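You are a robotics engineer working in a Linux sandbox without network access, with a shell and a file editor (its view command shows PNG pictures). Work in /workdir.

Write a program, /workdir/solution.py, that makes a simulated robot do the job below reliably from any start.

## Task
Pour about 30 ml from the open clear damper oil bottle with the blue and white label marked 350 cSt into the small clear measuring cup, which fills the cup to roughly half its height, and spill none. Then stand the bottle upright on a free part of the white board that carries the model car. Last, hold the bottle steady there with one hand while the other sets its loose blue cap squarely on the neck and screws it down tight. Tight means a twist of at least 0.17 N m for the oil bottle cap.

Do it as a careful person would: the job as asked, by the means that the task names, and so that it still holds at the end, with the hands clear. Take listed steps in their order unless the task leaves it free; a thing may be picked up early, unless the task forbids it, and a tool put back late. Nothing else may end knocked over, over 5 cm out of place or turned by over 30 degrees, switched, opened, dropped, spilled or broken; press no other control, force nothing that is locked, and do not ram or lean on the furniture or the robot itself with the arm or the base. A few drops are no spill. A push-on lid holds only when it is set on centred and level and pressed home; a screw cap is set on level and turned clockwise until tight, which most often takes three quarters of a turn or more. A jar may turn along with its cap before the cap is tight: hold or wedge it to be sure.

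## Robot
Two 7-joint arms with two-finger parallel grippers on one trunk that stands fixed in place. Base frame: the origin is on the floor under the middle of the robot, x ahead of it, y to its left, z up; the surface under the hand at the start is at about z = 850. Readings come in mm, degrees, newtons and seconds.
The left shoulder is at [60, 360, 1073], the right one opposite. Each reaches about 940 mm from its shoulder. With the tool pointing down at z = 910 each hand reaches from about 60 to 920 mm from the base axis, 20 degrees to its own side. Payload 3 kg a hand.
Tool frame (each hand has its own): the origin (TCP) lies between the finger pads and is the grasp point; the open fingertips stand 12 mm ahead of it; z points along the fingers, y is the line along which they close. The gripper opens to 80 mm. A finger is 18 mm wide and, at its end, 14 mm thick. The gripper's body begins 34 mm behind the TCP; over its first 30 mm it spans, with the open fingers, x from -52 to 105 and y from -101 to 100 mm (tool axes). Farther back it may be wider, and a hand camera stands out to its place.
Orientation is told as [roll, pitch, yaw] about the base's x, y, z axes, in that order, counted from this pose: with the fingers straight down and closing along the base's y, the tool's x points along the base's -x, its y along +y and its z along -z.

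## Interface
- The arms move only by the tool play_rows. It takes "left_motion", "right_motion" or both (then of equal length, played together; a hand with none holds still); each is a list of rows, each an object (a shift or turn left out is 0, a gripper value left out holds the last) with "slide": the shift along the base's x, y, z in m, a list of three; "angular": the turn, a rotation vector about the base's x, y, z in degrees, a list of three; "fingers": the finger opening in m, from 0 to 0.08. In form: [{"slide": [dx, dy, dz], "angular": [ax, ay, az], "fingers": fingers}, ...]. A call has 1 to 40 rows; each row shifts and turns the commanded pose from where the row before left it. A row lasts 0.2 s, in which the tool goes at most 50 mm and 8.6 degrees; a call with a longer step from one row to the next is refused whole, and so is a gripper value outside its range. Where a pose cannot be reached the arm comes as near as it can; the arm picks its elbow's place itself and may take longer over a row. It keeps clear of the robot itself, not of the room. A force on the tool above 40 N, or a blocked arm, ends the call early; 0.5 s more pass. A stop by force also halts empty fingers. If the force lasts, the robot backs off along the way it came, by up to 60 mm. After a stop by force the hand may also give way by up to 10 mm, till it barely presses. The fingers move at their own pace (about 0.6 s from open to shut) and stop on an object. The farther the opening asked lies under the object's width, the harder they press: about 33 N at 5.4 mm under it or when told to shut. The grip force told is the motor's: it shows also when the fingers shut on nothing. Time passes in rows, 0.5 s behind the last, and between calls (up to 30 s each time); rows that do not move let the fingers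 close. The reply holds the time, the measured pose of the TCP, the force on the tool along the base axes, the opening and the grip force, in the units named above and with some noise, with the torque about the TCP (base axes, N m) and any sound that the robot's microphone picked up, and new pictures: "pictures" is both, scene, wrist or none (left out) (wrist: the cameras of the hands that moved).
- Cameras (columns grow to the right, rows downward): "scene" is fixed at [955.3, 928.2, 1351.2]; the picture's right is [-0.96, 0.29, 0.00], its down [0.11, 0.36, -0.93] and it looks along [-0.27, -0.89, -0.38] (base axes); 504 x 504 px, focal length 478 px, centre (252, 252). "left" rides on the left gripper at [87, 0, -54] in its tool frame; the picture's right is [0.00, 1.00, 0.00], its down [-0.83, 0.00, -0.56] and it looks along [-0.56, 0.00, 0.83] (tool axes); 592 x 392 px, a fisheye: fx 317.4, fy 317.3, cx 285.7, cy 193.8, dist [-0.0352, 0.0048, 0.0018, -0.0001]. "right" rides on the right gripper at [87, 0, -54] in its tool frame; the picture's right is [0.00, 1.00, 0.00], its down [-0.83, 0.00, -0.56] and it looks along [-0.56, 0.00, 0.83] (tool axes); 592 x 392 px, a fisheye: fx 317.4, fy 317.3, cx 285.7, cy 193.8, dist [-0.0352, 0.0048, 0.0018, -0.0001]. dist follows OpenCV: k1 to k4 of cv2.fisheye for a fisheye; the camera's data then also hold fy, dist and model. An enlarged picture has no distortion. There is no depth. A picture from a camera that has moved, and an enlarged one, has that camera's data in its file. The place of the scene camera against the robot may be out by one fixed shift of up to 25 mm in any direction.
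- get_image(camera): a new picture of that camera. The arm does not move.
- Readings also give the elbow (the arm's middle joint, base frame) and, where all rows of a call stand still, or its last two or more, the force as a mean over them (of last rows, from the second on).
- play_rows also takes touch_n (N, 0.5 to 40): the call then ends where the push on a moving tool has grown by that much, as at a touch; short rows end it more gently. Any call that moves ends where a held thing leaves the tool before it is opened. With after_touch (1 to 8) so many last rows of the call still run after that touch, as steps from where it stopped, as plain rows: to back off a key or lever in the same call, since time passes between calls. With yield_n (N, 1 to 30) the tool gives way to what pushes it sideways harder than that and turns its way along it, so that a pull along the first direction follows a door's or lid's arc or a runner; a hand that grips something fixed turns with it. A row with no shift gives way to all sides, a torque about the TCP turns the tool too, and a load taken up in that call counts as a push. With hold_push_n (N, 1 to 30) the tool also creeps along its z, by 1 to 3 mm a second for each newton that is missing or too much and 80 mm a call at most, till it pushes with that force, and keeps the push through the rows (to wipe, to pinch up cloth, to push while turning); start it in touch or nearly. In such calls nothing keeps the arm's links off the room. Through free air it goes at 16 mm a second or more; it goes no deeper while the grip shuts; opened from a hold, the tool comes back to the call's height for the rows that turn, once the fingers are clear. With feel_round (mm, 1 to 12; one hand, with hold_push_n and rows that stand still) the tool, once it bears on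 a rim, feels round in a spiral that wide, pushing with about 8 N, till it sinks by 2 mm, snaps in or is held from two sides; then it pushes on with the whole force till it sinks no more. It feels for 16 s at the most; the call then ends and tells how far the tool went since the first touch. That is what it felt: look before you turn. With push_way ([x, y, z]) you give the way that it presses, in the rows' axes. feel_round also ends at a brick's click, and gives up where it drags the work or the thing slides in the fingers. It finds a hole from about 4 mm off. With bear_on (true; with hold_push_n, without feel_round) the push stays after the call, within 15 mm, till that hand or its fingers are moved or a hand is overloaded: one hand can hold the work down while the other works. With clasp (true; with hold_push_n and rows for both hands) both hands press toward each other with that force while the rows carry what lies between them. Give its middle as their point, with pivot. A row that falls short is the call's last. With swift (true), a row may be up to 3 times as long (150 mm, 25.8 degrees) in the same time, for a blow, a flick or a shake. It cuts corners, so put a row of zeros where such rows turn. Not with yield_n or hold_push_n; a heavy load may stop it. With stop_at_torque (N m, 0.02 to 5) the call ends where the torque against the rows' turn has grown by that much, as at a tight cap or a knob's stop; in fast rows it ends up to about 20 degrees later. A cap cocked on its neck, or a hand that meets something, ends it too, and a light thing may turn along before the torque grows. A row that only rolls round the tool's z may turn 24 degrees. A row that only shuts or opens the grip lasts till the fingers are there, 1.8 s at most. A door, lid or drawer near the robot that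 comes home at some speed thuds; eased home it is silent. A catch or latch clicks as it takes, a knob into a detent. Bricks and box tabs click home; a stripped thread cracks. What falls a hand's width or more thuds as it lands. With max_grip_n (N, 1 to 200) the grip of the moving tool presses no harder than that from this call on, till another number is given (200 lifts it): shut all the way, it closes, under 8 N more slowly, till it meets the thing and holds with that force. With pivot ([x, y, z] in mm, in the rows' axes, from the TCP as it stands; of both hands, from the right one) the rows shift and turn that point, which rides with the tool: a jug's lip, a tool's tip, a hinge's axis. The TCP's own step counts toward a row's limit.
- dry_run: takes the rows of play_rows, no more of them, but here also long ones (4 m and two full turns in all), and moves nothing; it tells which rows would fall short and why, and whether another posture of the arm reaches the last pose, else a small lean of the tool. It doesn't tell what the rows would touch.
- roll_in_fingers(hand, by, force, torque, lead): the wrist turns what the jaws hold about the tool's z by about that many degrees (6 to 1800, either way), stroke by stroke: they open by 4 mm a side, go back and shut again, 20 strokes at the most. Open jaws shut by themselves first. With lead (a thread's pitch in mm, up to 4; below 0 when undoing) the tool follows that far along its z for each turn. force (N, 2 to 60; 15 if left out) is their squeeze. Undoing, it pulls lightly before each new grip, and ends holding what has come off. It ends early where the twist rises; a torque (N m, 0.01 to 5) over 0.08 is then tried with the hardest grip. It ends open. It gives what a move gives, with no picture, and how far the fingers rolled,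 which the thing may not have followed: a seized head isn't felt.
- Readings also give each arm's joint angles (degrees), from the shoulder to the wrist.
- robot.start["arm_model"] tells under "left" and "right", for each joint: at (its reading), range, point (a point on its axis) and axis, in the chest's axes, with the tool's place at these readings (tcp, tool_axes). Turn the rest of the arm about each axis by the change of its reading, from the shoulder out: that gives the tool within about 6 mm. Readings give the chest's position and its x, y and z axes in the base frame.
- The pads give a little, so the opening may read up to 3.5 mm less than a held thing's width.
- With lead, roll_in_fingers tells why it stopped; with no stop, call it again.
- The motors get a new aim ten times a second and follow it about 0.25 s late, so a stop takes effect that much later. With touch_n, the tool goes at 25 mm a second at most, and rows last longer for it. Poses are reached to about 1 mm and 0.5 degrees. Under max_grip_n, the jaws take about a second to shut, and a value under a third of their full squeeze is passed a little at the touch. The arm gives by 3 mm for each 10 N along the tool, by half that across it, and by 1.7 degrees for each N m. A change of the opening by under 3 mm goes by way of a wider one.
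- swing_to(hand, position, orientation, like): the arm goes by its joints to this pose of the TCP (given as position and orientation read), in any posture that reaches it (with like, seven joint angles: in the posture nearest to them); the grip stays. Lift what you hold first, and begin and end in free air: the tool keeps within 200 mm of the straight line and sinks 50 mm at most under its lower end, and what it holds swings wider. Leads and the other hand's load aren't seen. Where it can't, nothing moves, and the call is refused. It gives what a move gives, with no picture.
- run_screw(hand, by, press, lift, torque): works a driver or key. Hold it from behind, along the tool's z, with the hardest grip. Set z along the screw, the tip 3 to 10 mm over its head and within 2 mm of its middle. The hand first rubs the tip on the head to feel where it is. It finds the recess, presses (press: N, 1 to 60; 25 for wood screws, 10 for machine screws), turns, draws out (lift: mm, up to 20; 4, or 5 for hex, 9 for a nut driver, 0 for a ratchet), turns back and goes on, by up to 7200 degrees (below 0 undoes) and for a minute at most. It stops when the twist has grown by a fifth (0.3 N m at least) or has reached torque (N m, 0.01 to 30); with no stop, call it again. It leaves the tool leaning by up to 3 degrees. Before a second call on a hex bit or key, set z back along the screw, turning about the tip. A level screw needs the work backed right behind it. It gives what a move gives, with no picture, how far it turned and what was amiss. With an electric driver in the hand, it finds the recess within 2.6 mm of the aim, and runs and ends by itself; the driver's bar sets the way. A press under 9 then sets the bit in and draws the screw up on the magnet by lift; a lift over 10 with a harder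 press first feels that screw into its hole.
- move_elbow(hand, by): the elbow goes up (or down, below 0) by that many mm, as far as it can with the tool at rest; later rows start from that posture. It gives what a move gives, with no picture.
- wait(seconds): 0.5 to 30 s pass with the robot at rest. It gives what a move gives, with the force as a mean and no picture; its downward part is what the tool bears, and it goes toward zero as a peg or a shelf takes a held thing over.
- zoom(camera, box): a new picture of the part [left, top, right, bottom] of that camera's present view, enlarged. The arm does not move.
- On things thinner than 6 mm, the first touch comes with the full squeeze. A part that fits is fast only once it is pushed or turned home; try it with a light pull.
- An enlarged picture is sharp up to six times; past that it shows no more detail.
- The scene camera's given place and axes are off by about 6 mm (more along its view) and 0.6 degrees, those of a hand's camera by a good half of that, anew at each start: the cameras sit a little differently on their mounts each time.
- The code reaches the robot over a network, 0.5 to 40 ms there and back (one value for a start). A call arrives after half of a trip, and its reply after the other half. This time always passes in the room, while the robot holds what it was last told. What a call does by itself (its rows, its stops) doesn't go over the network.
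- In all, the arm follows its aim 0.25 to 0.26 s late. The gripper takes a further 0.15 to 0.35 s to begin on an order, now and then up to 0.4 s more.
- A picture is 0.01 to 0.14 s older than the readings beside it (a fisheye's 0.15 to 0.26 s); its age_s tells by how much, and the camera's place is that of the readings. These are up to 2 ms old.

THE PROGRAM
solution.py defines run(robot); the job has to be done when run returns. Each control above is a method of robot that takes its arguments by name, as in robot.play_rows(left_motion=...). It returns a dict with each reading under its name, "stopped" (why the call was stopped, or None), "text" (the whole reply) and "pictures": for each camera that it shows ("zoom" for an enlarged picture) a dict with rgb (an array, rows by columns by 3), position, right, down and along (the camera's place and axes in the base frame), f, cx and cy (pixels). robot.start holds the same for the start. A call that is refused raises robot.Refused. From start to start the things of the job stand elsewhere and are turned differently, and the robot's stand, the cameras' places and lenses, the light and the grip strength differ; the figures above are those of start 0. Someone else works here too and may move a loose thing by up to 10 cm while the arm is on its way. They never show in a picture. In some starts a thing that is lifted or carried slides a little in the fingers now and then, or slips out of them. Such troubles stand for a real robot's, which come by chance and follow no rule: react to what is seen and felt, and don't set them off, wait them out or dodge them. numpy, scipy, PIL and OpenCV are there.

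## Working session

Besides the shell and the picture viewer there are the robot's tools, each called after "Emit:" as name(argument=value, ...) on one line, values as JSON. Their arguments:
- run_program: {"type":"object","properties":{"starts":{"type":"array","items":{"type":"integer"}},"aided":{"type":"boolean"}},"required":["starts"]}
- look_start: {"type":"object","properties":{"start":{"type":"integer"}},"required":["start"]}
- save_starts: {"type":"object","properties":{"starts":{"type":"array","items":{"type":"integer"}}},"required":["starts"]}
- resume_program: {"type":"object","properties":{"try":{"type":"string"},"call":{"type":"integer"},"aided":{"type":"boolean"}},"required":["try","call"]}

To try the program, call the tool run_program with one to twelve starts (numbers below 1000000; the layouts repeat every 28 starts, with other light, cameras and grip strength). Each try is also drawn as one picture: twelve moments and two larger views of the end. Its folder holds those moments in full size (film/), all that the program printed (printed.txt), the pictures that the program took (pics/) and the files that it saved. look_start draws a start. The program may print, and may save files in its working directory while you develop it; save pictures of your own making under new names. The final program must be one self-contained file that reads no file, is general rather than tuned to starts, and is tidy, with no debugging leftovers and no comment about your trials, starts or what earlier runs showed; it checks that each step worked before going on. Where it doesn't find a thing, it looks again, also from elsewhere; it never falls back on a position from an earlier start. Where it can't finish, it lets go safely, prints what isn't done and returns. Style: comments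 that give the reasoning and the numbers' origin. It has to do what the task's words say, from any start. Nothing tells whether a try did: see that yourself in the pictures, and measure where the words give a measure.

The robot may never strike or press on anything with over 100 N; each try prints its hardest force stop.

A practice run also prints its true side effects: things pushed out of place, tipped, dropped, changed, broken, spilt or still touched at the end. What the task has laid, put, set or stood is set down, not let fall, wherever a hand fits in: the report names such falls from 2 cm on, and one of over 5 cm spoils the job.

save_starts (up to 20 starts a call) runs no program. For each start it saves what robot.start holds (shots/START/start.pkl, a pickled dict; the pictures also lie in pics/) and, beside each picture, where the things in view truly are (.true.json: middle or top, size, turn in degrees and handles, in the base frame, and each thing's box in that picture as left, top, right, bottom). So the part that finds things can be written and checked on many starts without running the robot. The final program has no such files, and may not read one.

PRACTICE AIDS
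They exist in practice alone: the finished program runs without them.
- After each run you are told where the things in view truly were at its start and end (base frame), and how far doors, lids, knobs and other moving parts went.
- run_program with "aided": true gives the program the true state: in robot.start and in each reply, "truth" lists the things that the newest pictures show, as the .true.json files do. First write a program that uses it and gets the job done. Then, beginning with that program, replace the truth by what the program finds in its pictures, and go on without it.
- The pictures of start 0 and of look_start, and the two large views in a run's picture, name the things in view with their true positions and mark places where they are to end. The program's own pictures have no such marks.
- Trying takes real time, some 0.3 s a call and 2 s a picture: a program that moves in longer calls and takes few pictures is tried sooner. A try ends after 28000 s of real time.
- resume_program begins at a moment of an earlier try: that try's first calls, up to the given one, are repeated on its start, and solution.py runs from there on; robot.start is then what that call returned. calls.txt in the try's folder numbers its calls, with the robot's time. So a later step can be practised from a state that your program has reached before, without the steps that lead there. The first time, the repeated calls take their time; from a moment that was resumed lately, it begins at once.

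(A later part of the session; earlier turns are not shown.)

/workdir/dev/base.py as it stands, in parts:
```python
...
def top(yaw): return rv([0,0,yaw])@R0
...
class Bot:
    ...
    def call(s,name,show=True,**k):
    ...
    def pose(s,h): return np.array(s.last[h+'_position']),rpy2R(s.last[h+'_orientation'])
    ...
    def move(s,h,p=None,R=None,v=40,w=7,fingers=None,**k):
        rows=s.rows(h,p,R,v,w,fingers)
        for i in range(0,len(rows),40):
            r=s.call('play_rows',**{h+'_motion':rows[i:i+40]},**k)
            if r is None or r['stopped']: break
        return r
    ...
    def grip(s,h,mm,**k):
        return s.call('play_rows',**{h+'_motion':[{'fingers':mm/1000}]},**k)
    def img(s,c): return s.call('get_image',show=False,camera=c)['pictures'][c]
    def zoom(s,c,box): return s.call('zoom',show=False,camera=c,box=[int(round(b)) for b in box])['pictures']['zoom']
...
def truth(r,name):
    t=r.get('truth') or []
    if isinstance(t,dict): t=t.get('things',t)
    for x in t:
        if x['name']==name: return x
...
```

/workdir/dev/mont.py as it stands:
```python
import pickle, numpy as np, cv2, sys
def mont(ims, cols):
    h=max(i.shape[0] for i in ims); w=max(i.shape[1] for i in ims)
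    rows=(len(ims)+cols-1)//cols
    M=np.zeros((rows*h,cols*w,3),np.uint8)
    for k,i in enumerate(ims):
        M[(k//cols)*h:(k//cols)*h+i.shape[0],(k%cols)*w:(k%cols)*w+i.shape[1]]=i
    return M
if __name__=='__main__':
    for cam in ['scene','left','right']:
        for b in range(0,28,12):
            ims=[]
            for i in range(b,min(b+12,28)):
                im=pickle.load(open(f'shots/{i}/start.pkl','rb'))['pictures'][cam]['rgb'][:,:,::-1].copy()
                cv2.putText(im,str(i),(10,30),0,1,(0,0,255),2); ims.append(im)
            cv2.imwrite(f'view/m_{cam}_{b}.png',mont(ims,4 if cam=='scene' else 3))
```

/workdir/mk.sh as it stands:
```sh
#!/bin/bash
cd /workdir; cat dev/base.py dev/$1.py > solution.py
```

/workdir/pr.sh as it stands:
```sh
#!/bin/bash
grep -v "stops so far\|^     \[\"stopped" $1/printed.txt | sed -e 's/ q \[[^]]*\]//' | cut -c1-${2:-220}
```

```bash
cd /workdir; cat dev/vis.py dev/cal.py; for i in 4 5 6 7; do echo "#### e$i"; cat dev/e$i.py; done
```

```text
import numpy as np, cv2, pickle, json
from scipy.spatial.transform import Rotation as Rot
from scipy.optimize import least_squares
from scipy.ndimage import map_coordinates, gaussian_filter1d
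import sys; sys.path.insert(0,'dev')
from base import *
from mont import mont
def load(f):
    j=json.load(open(f[:-4]+'.json')); j['rgb']=cv2.imread(f)[:,:,::-1].copy(); return j
ANG=np.linspace(0,2*np.pi,120,endpoint=False)
def circ(z,r): return np.c_[r*np.cos(ANG),r*np.sin(ANG),np.full(len(ANG),z)]
def blue(rgb):
    f=cv2.GaussianBlur(rgb.astype(np.float32),(0,0),1.0)
    return (f[...,2]-f[...,0])/(f[...,2]+f[...,0]+40)
def hull_samples(px,n=100):
    h=cv2.convexHull(px.astype(np.float32),returnPoints=False)[:,0]
    a,b=h,np.roll(h,-1); seg=px[b]-px[a]; L=np.linalg.norm(seg,axis=1); s=np.r_[0,np.cumsum(L)]
    t=(np.arange(n)+.5)*s[-1]/n; k=np.searchsorted(s,t)-1; w=(t-s[k])/L[k]
    nr=np.c_[seg[k,1],-seg[k,0]]/L[k,None]
    p=px[a[k]]*(1-w[:,None])+px[b[k]]*w[:,None]
    nr*=np.sign(np.sum(nr*(p-p.mean(0))))
    return a[k],b[k],w,p,nr
def edges(F,p,nr,W,along=3,sign=1):
    o=np.arange(-W-3,W+3.01,.5); tg=np.c_[-nr[:,1],nr[:,0]]; ts=np.linspace(-along,along,7)
    q=p[:,None,None]+nr[:,None,None]*o[None,:,None,None]+tg[:,None,None]*ts[None,None,:,None]
    v=map_coordinates(F,[q[...,1],q[...,0]],order=1,mode='nearest').mean(2)
    g=-gaussian_filter1d(v,2,axis=1,order=1)*2
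    g=g*sign if sign else np.abs(g)
    g2=g*np.exp(-.5*(o/W)**2)*(np.abs(o)<=W)
    k=np.clip(g2.argmax(1),1,len(o)-2); i=np.arange(len(p))
    a,b,c=g[i,k-1],g[i,k],g[i,k+1]; d=np.clip(.5*(a-c)/np.minimum(a-2*b+c,-1e-9),-1,1)
    return p+nr*(o[k]+.5*d)[:,None],b
def shifted(c,R,x):
    c=dict(c); c['position']=np.array(c['position'])+R@x[:3]; Q=rv(R@x[3:6])
    for k in ('right','down','along'): c[k]=Q@np.array(c[k])
    return c
from vis import *
np.set_printoptions(precision=2,suppress=True)
S=pickle.load(open('runs/010_start0/calib.pkl','rb'))
def fit(tag,shape,x0,feat,Ws,sign=1,sel=None,cam=np.zeros(6),camw=(.3,3)):
    V=[(z,R) for t,p,z,(P,R) in S if t==tag]
    if sel: V=[V[i] for i in sel]
    Fs=[feat(z['rgb']) for z,R in V]; x=np.r_[cam,x0]
    for W in Ws:
        obs=[]
        for (z,R),F in zip(V,Fs):
            for gi,G in enumerate(shape(x[6:])):
                px=project(shifted(z,R,x),G); a,b,w,p,nr=hull_samples(px)
                e,s=edges(F,p,nr,W,sign=sign,along=5); obs.append((z,R,gi,a,b,w,nr,e))
        def res(x):
            Gs=shape(x[6:]); out=[(x[:3]-cam[:3])*camw[0],(x[3:6]-cam[3:])*camw[1]]
            for z,R,gi,a,b,w,nr,e in obs:
                px=project(shifted(z,R,x),Gs[gi]); out.append(np.sum(nr*(px[a]*(1-w[:,None])+px[b]*w[:,None]-e),1))
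            return np.concatenate(out)
        r=least_squares(res,x,loss='cauchy',f_scale=max(W/4,.7)); x=r.x
    print(tag,'cam',x[:6],'shape',x[6:],'med',np.median(np.abs(r.fun)))
    ims=[]
    for z,R in V:
        im=z['rgb'][:,:,::-1].copy()
        for G in shape(x[6:]):
            for u in hull_samples(project(shifted(z,R,x),G))[3]: cv2.circle(im,(int(round(u[0])),int(round(u[1]))),1,(0,0,255),-1)
        ims.append(im)
    cv2.imwrite(f'view/{tag}.png',mont(ims,4)); return x
xc=fit('cap',lambda s:[np.r_[circ(0,s[2]),circ(s[3]-1,s[2]),circ(s[3]-.3,s[2]-.3),circ(s[3],s[2]-1)]+[s[0],s[1],853]],[680,-170,13,16],blue,[40,25,12,6,4,3])
xb=fit('bottle',lambda s:[np.r_[circ(s[3],s[2]),circ(s[3]+s[4],s[2])]+[s[0],s[1],850]],[539,-17,12.7,92,1],blue,[40,25,12,6,4,3])
gray=lambda rgb:cv2.GaussianBlur(rgb.astype(np.float32).mean(2),(0,0),1)
xk=fit('cup',lambda s:[np.r_[circ(0,s[2]),circ(s[4],s[3])]+[s[0],s[1],853]],[693,359,16.5,24,58],gray,[12,8,6,4,3],cam=xb[:6],camw=(3,30))
#### e4
def run(robot):
    b=Bot(robot); print(robot.start.keys())
    cup=np.array([693,359,853.]); sc=b.img('scene')
    psi=30; R=side(psi,4); d=side(psi)[:,2]; h=60
    lip=R.T@(np.array([0,0,110-h])+10*d)
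    def pose(t,dz,back=4):
        Rt=rv(np.cross([0,0,1],d)*t)@R
        return cup+[0,0,58+dz]-back*d-Rt@lip,Rt
    b.move('right',[550,-200,1150],top(85))
    b.move('right',[640,-20,1000],rv([35,0,0])@top(85))
    pr=b.img('right')
    b.move('left',*pose(70,22),v=5,w=2)
    for t in [78,81,83,85,87,89,91]:
        b.move('left',*pose(t,18),v=5,w=1)
        b.zoom_at('right',pr,cup+[0,0,50],50)
        b.zoom_at('left',b.img('left'),cup+[0,0,50],130)
        r=b.call('wait',seconds=4,show=False)
        b.zoom_at('right',pr,cup+[0,0,50],50)
        r=b.call('wait',seconds=10,show=False)
        r=b.call('get_image',camera='left',show=False); print(t,r['truth'][:2]); p=r['pictures']['left']
        b.zoom_at('left',p,cup+[0,0,50],130)
        b.zoom_at('right',pr,cup+[0,0,50],50)
        b.zoom_at('scene',sc,cup+[0,0,50],42)
    b.move('left',*pose(55,30),v=15,w=3)
    b.move('left',*pose(0,160),v=25)
#### e5
def run(robot):
    b=Bot(robot); sc=b.img('scene')
    b.move('right',[550,-200,1150],top(85))
    b.move('right',[600,-330,1100],top(0))
    for n in [1,1,1,2,3]: still(b,'right',n)
    psi=15; R=side(psi,4); S=np.array([728,-65,867.])
    b.move('left',[640,200,1020],R)
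    b.move('left',S+[0,0,150],R,v=30)
    for n in [1,1,1,2,3]: still(b,'left',n)
    b.move('left',S+[0,0,75],R,v=15)
    for n in [3,3]: still(b,'left',n)
    p=b.img('left');b.zoom('left',[186,170,386,370])
    b.move('left',S+[0,0,50],R,v=2,touch_n=3)
    for n in [3,3]: still(b,'left',n)
    r=b.call('get_image',camera='left',show=False); print(truth(r,'damper oil bottle'))
    b.zoom('left',[186,170,386,370])
    b.grip('left',50); b.grip('left',50); b.zoom('left',[186,170,386,370])
    b.move('left',b.cmd['left'][0]+[0,0,-8],side(psi,0),v=2,w=1,touch_n=3)
    for n in [3,3]: still(b,'left',n)
    b.grip('left',0)
    for n in [3,3]: still(b,'left',n)
    r=b.call('get_image',camera='left',show=False); print(truth(r,'damper oil bottle'))
    b.zoom('left',[186,170,386,370]); b.zoom_at('scene',sc,S+[-40,0,50],50)
    cap=np.array([680,-170,853.])
    b.move('right',cap+[0,0,150],top(psi+90),fingers=50)
    b.img('right'); b.zoom_at('scene',sc,S+[-40,0,50],70)
#### e6
def run(robot):
    b=Bot(robot); sc=b.img('scene')
    psi=15; R=side(psi,0); d=R[:,2]; S=np.array([725.3,-65.3,867.])
    b.grip('left',80)
    b.move('left',S-70*d+[0,0,70],R,v=15)
    b.move('left',S-120*d+[0,200,150],R,v=40); err(b,'left')
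    for e,n in [(.02,1),(.1,1),(.1,3),(1,1),(.1,1)]: wig(b,'left',e,n)
    cap=np.array([680,-170,853.])
    b.move('right',cap+[0,0,120],top(psi),fingers=50); err(b,'right')
    for e,n in [(.02,1),(.1,1),(.1,3),(1,1),(.1,1)]: wig(b,'right',e,n)
    b.move('right',cap+[0,0,50],v=15); err(b,'right')
    p=b.img('right'); b.zoom_at('right',p,cap+[0,0,8],80)
    b.move('right',cap+[0,0,15],v=5,touch_n=4); err(b,'right')
    b.zoom('right',[196,212,376,392])
    b.grip('right',0); still(b,'right')
    b.zoom('right',[196,212,376,392])
    b.move('right',cap+[0,0,60],v=10)
    b.move('right',cap+[30,-60,220],v=20)
    r=b.call('get_image',camera='right',show=False); print(truth(r,'oil bottle cap'))
    b.zoom('right',[196,212,376,392])
    b.move('left',S-70*d+[0,0,70],R,v=30)
    b.move('left',S-20*d+[0,0,52],R,v=10)
    b.move('left',S+[0,0,52],R,v=4,touch_n=4); err(b,'left')
    b.grip('left',0); still(b,'left')
    r=b.call('get_image',camera='left',show=False); print(truth(r,'damper oil bottle'))
    b.zoom('left',[156,80,416,340])
    b.move('right',S+[30,0,200],top(psi+35),v=20)
    b.move('right',S+[0,0,160],v=10)
    b.move('right',S+[0,0,132],v=3,touch_n=3); err(b,'right')
    r=b.call('get_image',camera='left',show=False); print(truth(r,'damper oil bottle'),truth(r,'oil bottle cap'))
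    b.zoom('left',[136,20,436,320]); b.img('right'); b.zoom_at('scene',sc,S+[-20,0,120],42)
#### e7
def run(robot):
    b=Bot(robot); L=Arm(robot.start,'left')
    bot=np.array([539,-17,850.]); cup=np.array([693,359,853.]); cap=np.array([680,-170,853.])
    def shot(h,P,half,tag):
        p=b.img(h); z=b.zoom_at(h,p,P,half); S.append((tag,p,z,b.pose(h)))
    S=[]
    for yaw,off,half in [(0,[0,0,25],100),(0,[0,0,70],70),(0,[-60,0,70],60),(0,[0,0,150],50),(70,[0,0,60],70),(-60,[0,0,60],70),(150,[0,0,60],70)]:
        b.move('right',cap+off,top(yaw)); shot('right',cap+[0,0,8],half,'cap')
    b.move('right',[500,-450,1200],top(0))
    R=side(20); d=R[:,2]
    P=bot-120*d+[0,0,180]
    q,ok=L.ik(P,R,[60,20,0,130,-110,70,-30])
    b.call('swing_to',hand='left',position=P.tolist(),orientation=R2rpy(R).tolist(),like=q.tolist())
    for yaw,back,z,half in [(20,160,70,100),(20,100,65,120),(20,50,65,140),(20,20,65,120),(20,0,65,100),(20,0,75,100),(20,60,130,100),(60,60,70,140)]:
        R=side(yaw); b.move('left',bot-back*R[:,2]+[0,0,z],R,v=25); shot('left',bot+[0,0,65 if back>30 else 90],half,'bottle')
    b.move('left',bot+[-80,-30,200],side(30))
    for yaw,tilt,back,z,half in [(30,0,200,130,60),(30,0,150,70,70),(30,0,70,70,90),(55,0,70,70,90),(30,40,60,100,90),(30,80,50,110,100),(30,80,50,180,70),(30,90,20,100,120)]:
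        R=side(yaw,tilt); b.move('left',cup-back*side(yaw)[:,2]+[0,0,z],R,v=25,w=5); shot('left',cup+[0,0,30],half,'cup')
    pickle.dump(S,open('calib.pkl','wb'))
```

View /workdir/view/cap.png

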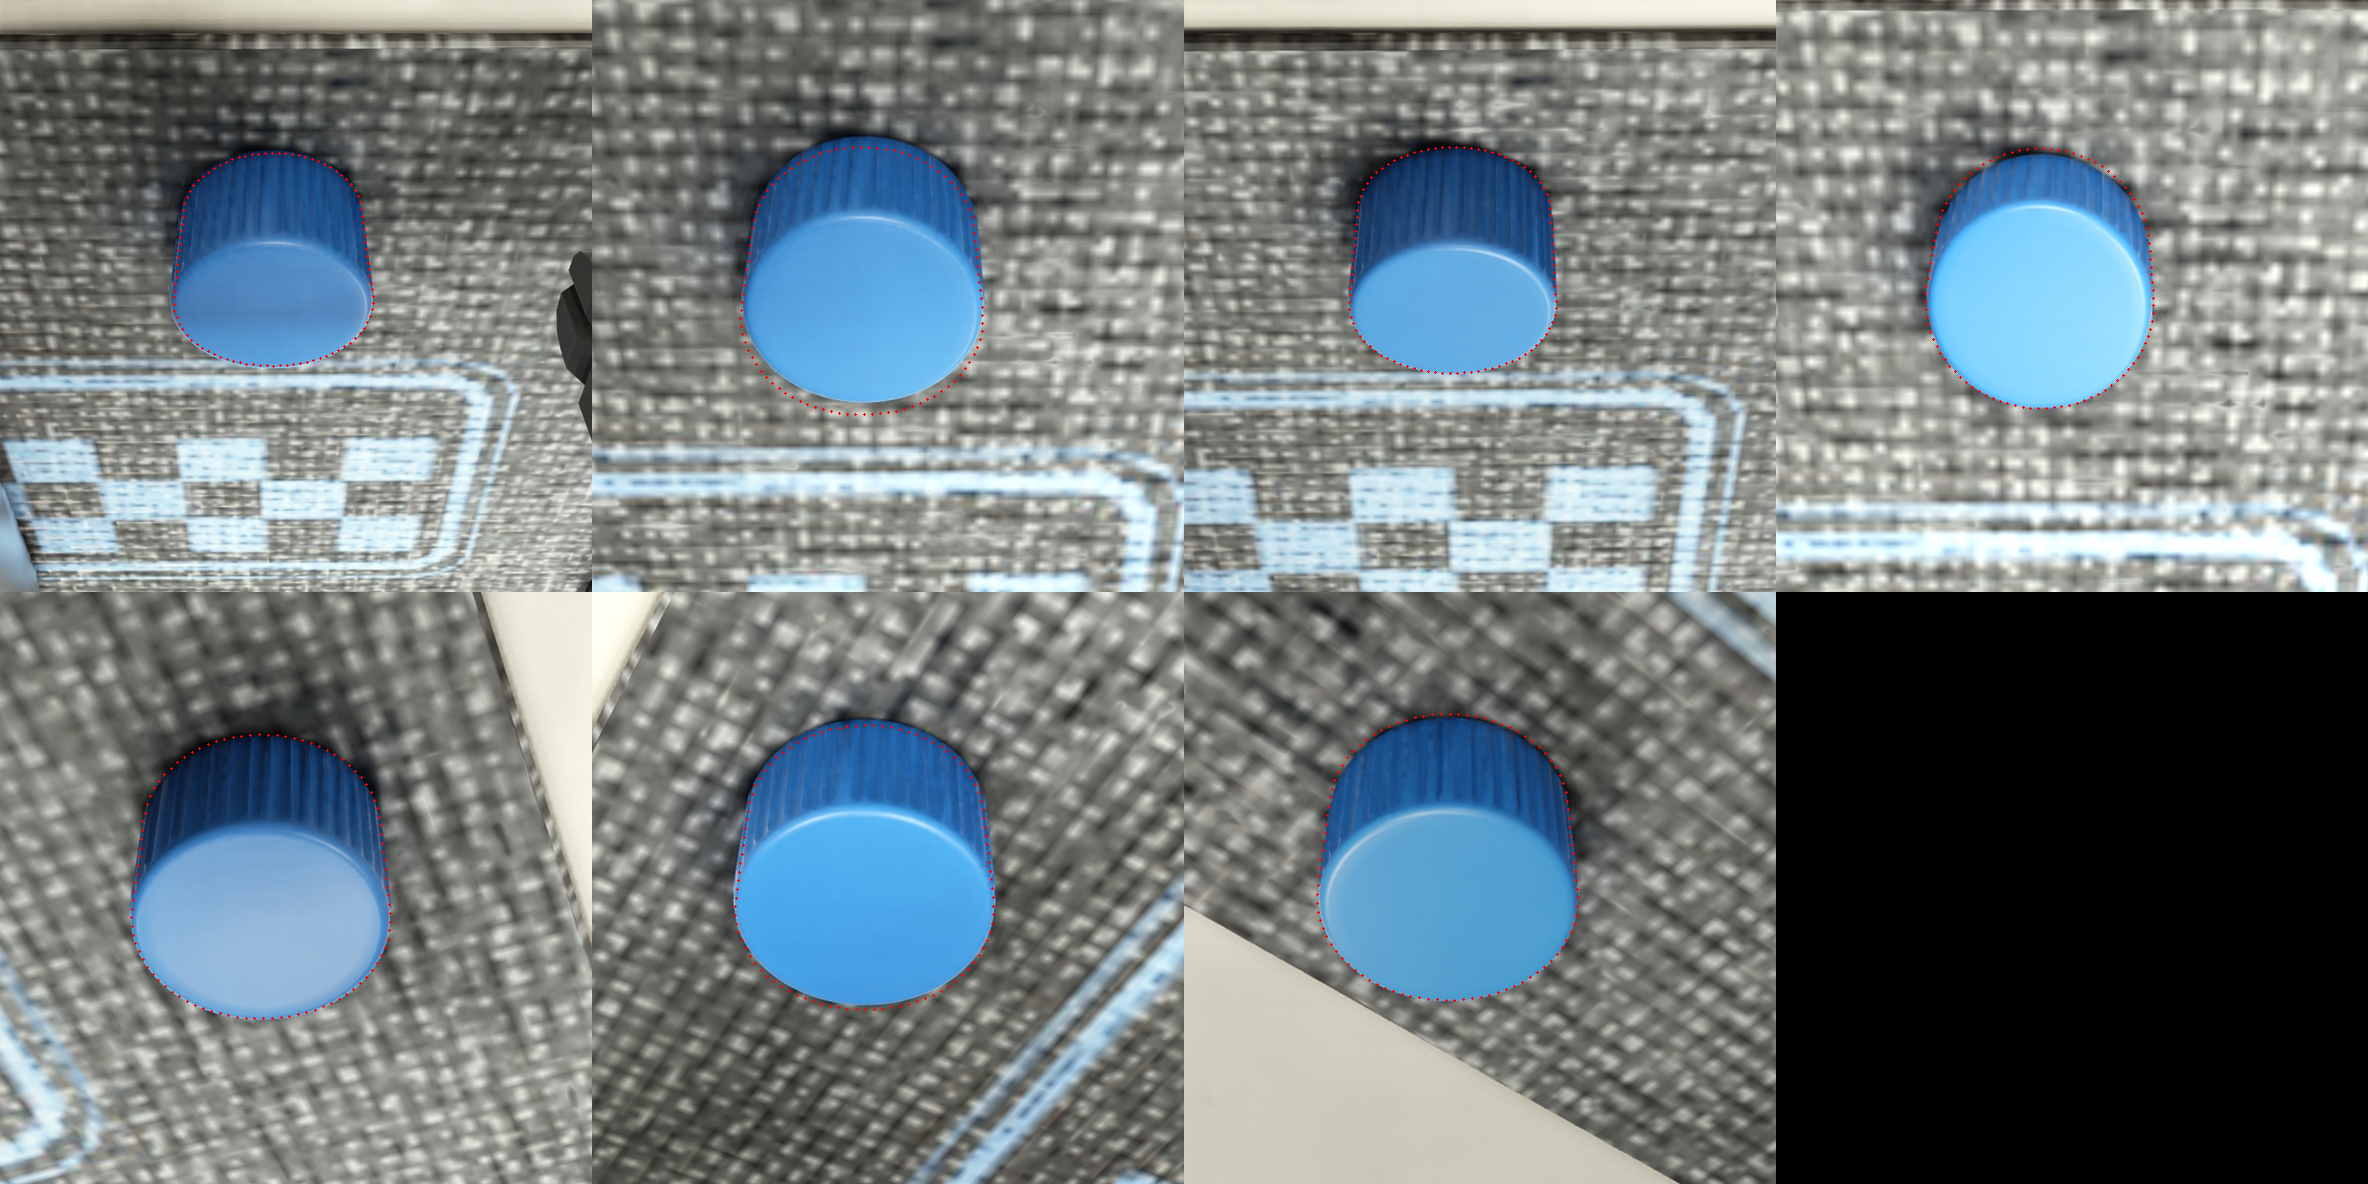

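View /workdir/view/bottle.png

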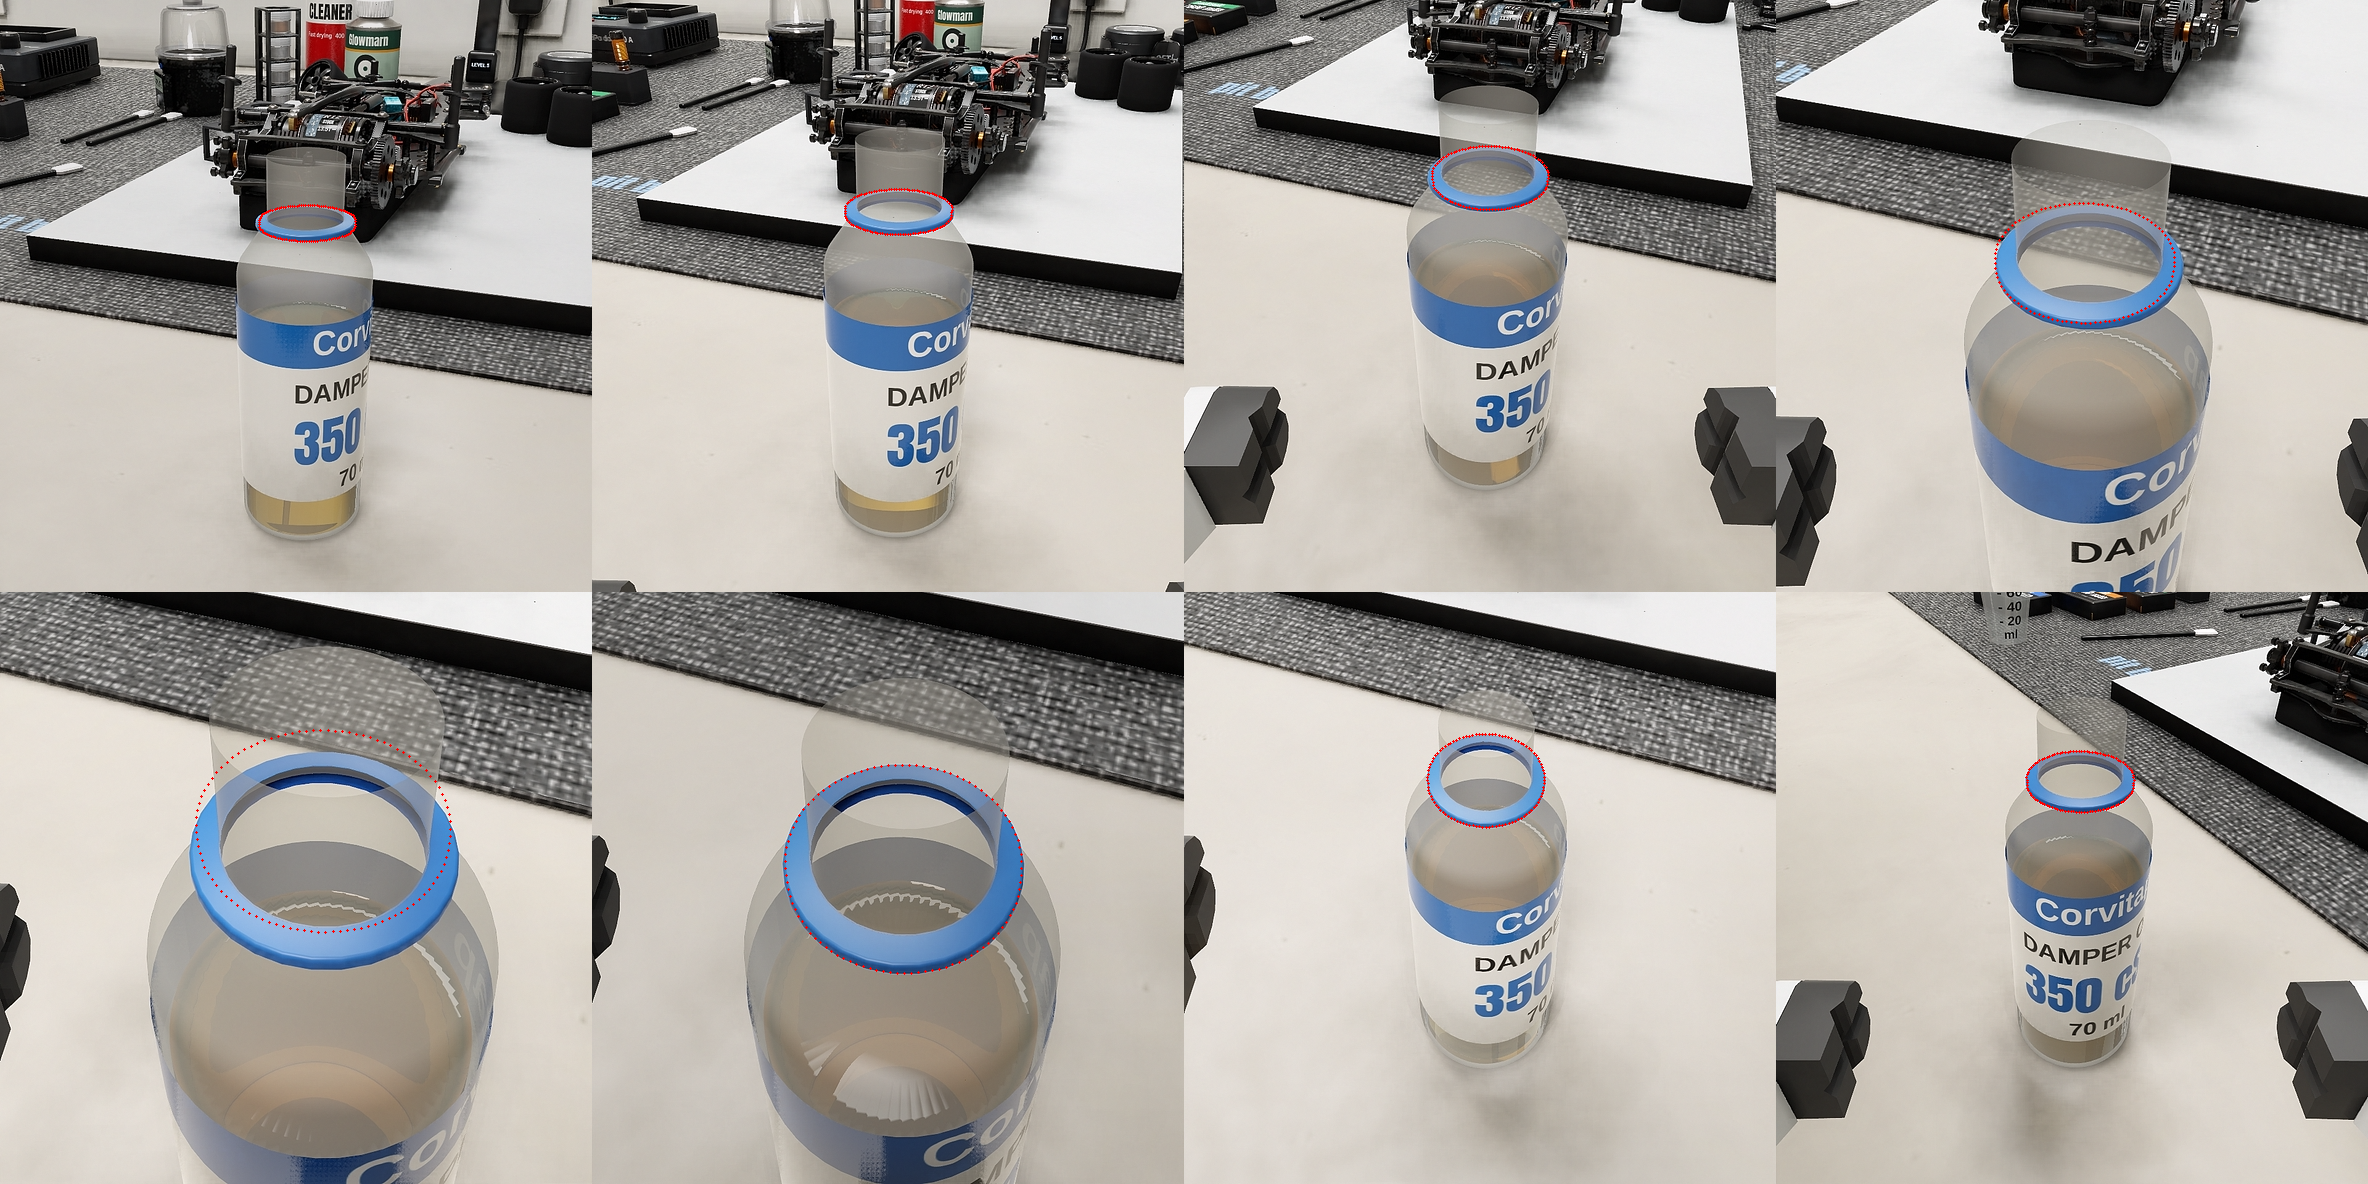

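View /workdir/view/cup.png

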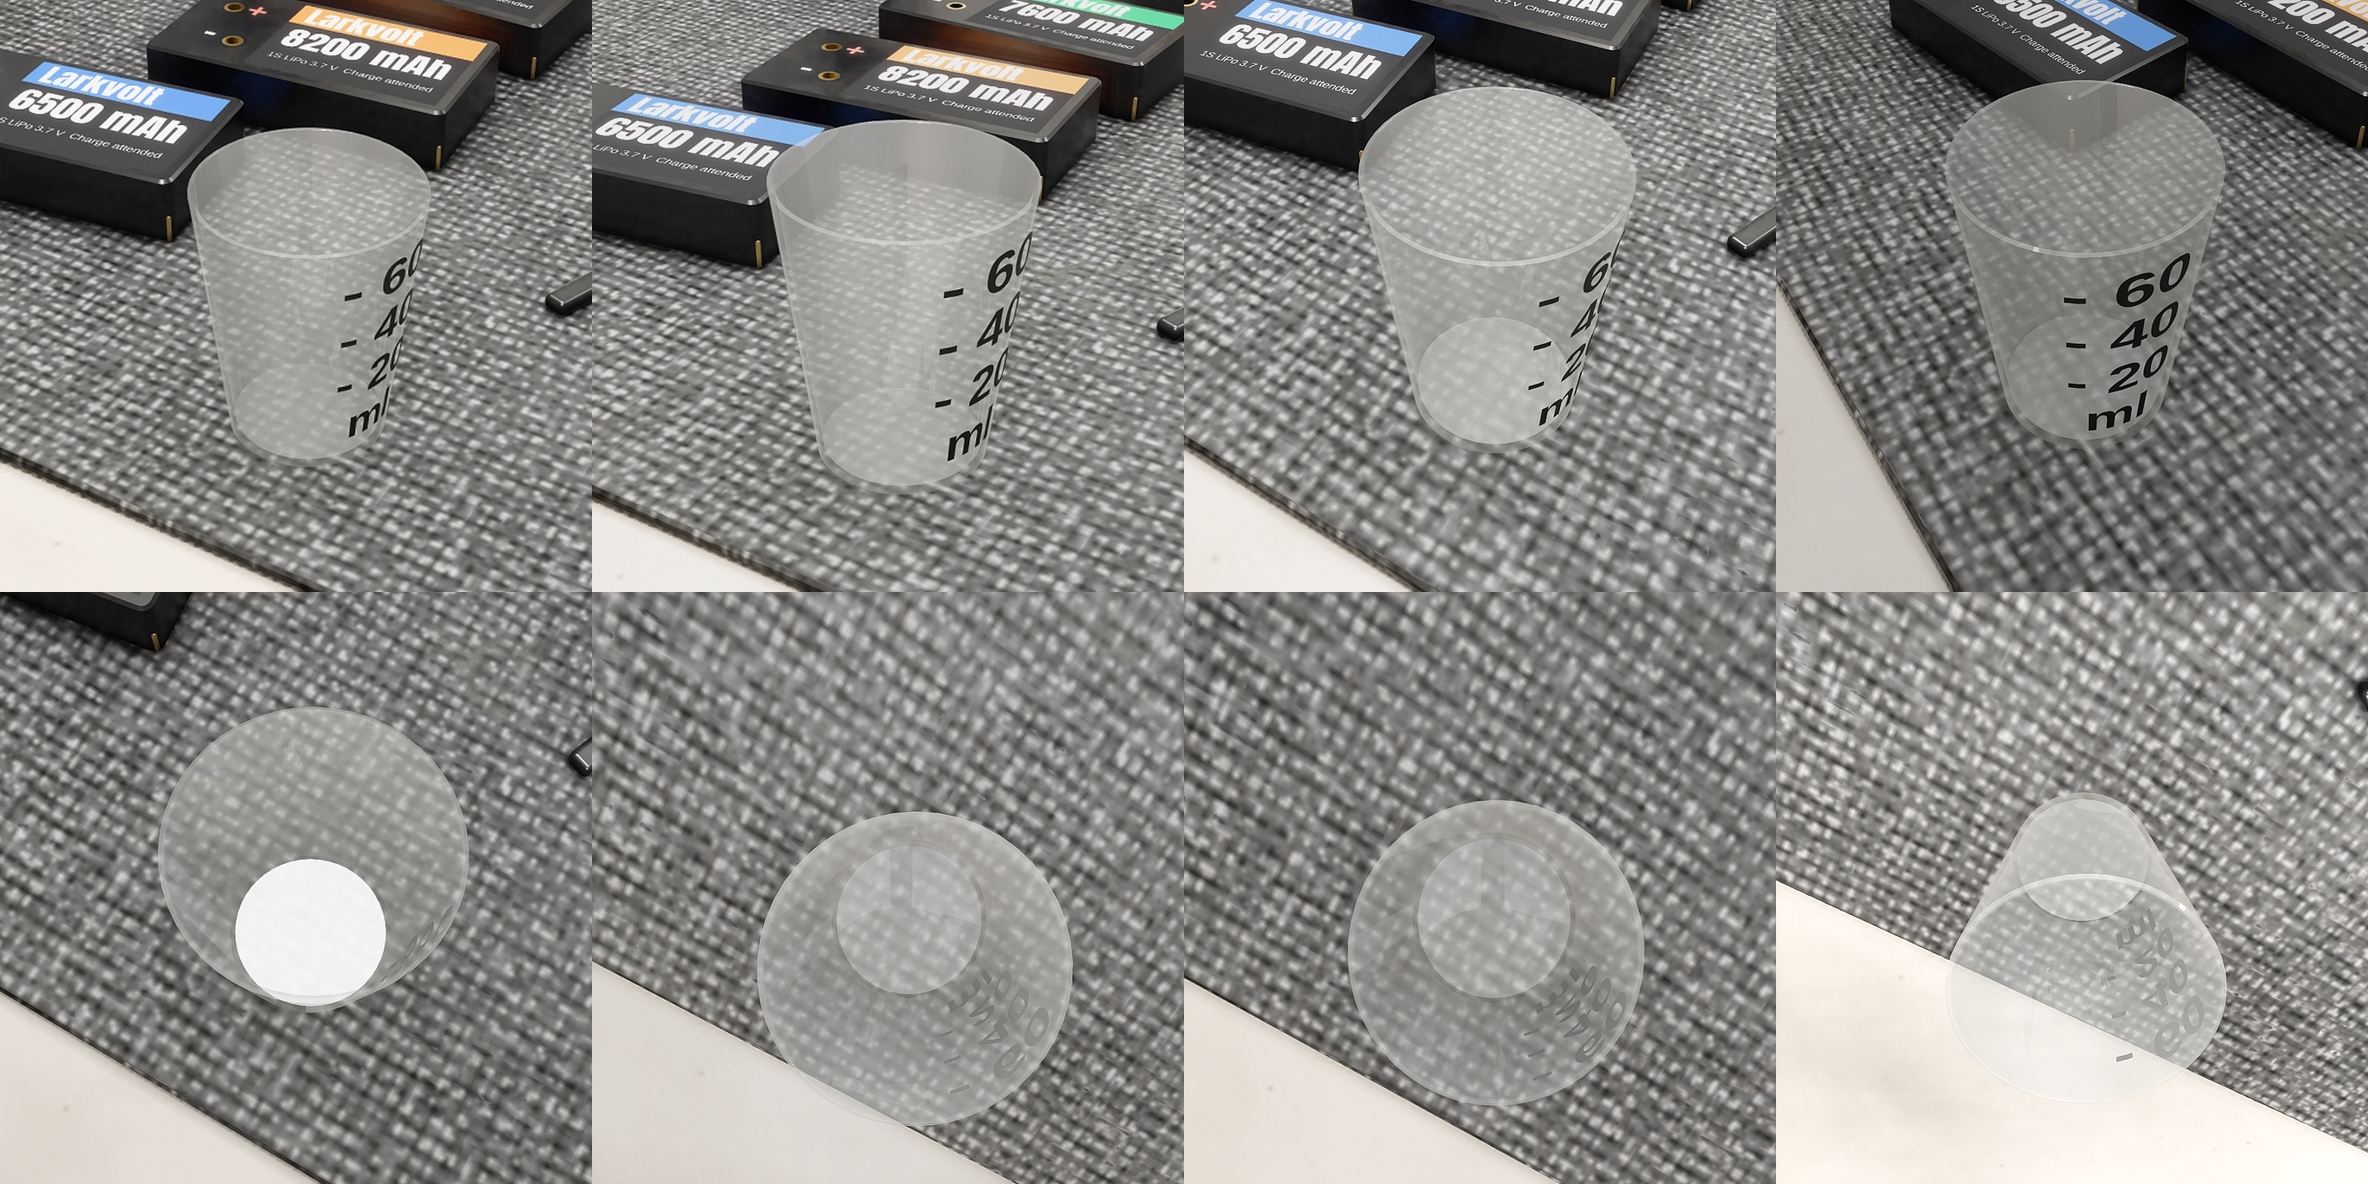

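View /workdir/start0/pics/000_scene.png

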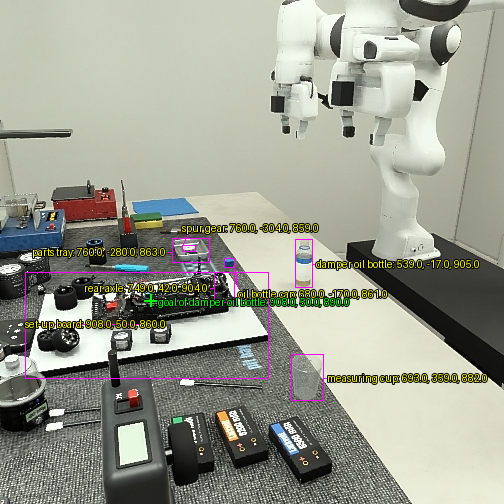

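```bash
cd /workdir; python dev/m.py oil 4 runs/007_start0 067 093 117 129 068 094 118 130; cat dev/m.py; tail -20 runs/009_start0/calls.txt; ./pr.sh runs/009_start0 | tail -12
```

```text
import sys,cv2,glob
sys.path.insert(0,'dev')
from mont import mont
# usage: m.py out cols rundir ids...
out,cols,d=sys.argv[1],int(sys.argv[2]),sys.argv[3]
ims=[]
for k in sys.argv[4:]:
    fs=sorted(glob.glob(f'{d}/pics/{int(k):03d}_*.png')) if k.isdigit() else sorted(glob.glob(f'{d}/{k}'))
    for f in fs:
        im=cv2.imread(f); cv2.putText(im,f.split('/')[-1][:-4],(5,18),0,.6,(0,0,255),2); ims.append(im)
cv2.imwrite(f'view/{out}.png',mont(ims,cols))
170 231.8 s play_rows
171 231.9 s zoom
172 233.4 s play_rows
173 235.8 s play_rows
174 235.8 s get_image
175 235.9 s zoom
176 237.8 s play_rows
177 239.6 s play_rows
178 241.3 s play_rows
179 242.7 s play_rows
180 243.6 s play_rows
181 243.7 s get_image
182 243.7 s zoom
183 246.1 s play_rows
184 247.6 s play_rows
185 250.2 s play_rows
186 250.2 s get_image
187 250.2 s zoom
188 250.3 s get_image
189 250.3 s zoom
28 play_rows left t 237.8 [657.1, -82.8, 935.2] [179.8, 89.8, 15.0] F [-0.1, -0.2, -0.8] T [0.01, 0.01, 0.01] o 80.1 0.1 STOP None
29 play_rows left t 239.6 [703.8, -68.3, 917.5] [-170.6, 89.9, 24.4] F [-0.1, 0.1, -0.4] T [-0.01, -0.02, -0.01] o 80.1 0.1 STOP None
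30 play_rows left t 241.3 [724.1, -64.3, 918.5] [-168.3, 89.8, 26.8] F [0.0, 0.3, 0.0] T [0.01, 0.02, -0.01] o 80.1 0.0 STOP None
   err  left [ 1.2 -1.   0.5] [-0.1  0.2 -0.1]
31 play_rows left t 242.7 [723.7, -65.0, 918.5] [-166.0, 89.8, 28.9] F [-1.1, -0.3, -0.1] T [0.01, 0.03, -0.01] o 35.0 33.5 STOP None
   still 2 left [ 1.6 -0.3  0.5] [-0.1  0.2  0. ] [0.1, -0.5, -0.2] [0.01, 0.0, -0.01]
{'name': 'damper oil bottle', 'centre': [730.0, -63.0, 922.0], 'size': [37.0, 37.0, 110.0], 'yaw': -30.0, 'tilt': 0, 'foot_top_z': [867.0, 977.0]}
35 play_rows right t 246.1 [755.4, -67.5, 1069.5] [0.2, 0.0, 49.8] F [-0.2, -0.2, -0.6] T [-0.03, 0.02, -0.01] o 24.6 33.2 STOP None
36 play_rows right t 247.6 [724.1, -65.9, 1029.0] [0.2, -0.1, 49.7] F [-0.4, 0.0, 0.6] T [0.0, 0.01, -0.03] o 24.4 33.5 STOP None
37 play_rows right t 250.2 [725.1, -65.8, 999.8] [0.2, 0.0, 49.7] F [-0.3, 0.3, 0.0] T [-0.03, 0.0, 0.0] o 24.4 33.0 STOP None
   err  right [ 0.2  0.5 -0.8] [-0.1 -0.2  0.3]
{'name': 'damper oil bottle', 'centre': [730.0, -63.0, 922.0], 'size': [37.0, 37.0, 110.0], 'yaw': -30.0, 'tilt': 0, 'foot_top_z': [867.0, 977.0]} {'name': 'oil bottle cap', 'centre': [725.0, -65.0, 988.0], 'size': [26.0
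```

View /workdir/view/oil.png

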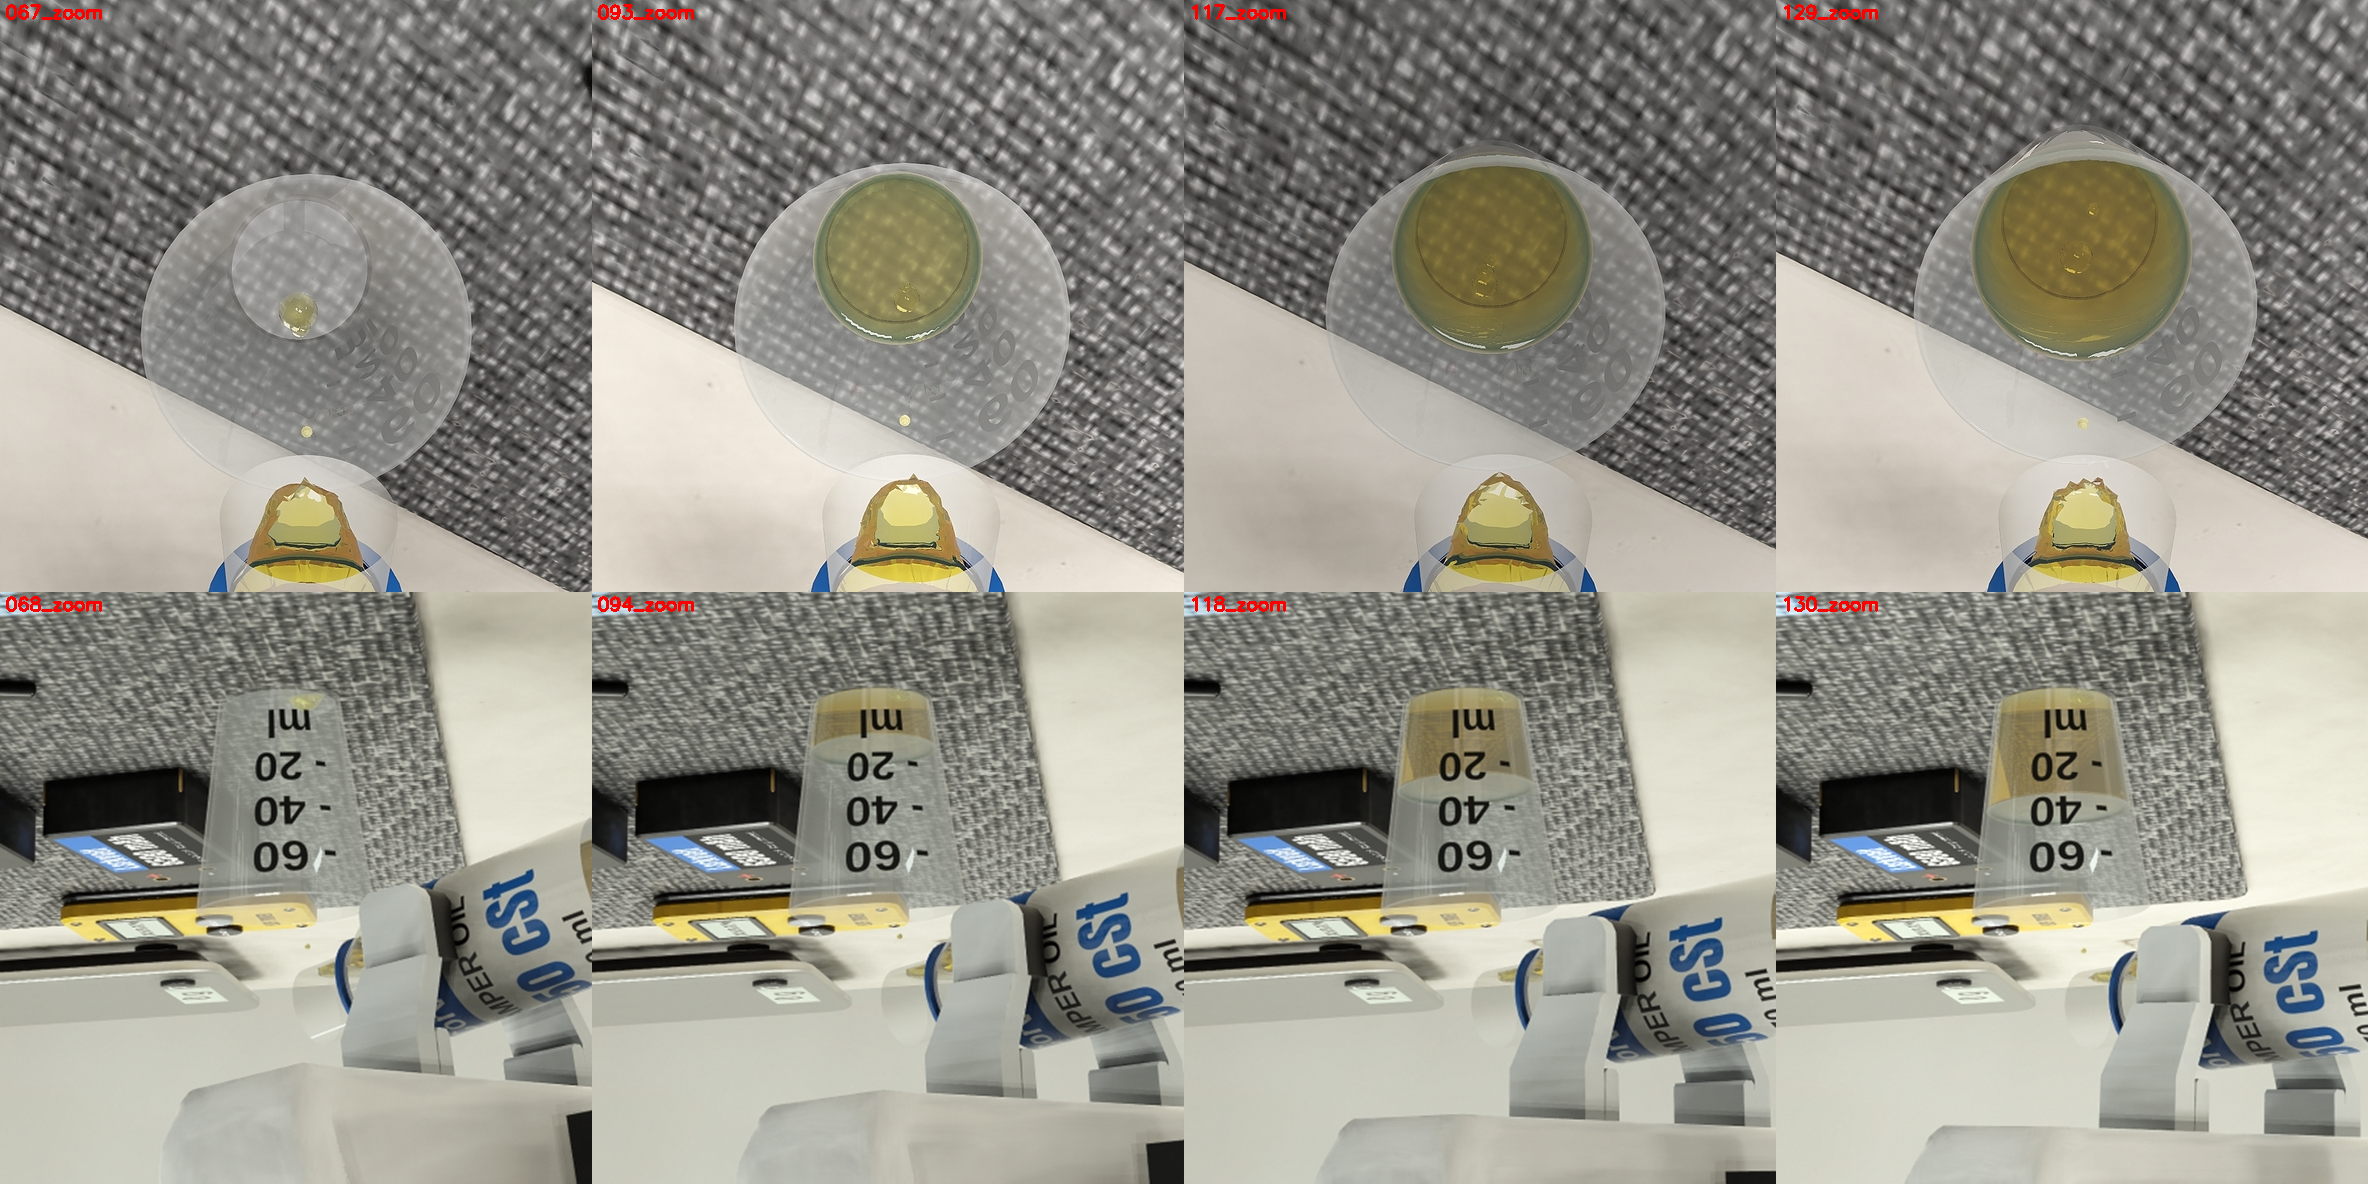

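```bash
cd /workdir; cat > dev/e8.py <<'EOF'
def run(robot):
    b=Bot(robot); sc=b.img('scene')
    def tr(z=False):
        r=b.call('get_image',camera='left',show=False); B,C=truth(r,'damper oil bottle'),truth(r,'oil bottle cap')
        print('    T',B,C)
        if z: b.zoom('left',[136,20,436,320])
        return B,C
    b.call('wait',seconds=1); B,C=tr(1)
    d=np.array(B['centre'])-C['centre']; d[2]=0
    b.cmd['right']=b.pose('right')
    b.move('right',b.cmd['right'][0]+d,top(15+40),v=2,w=2); b.call('wait',seconds=1); tr(1)
    b.move('right',b.cmd['right'][0]-[0,0,22],v=1,touch_n=4); b.call('wait',seconds=1); tr(1)
    b.call('play_rows',right_motion=[{}]*8,hold_push_n=6); tr(1)
    for k in range(7):
        r=b.call('play_rows',right_motion=[{'angular':[0,0,-5]}]*16,hold_push_n=5,stop_at_torque=0.25); b.call('wait',seconds=1); tr(1)
        if r['stopped']: break
        b.grip('right',36); tr()
        b.move('right',None,top(55),w=20); b.grip('right',0); tr()
    b.grip('right',50); b.move('right',b.cmd['right'][0]+[0,0,60],v=10); tr(1)
    b.grip('left',80); tr(1)
EOF
./mk.sh e8
```

```text
(no output)
```

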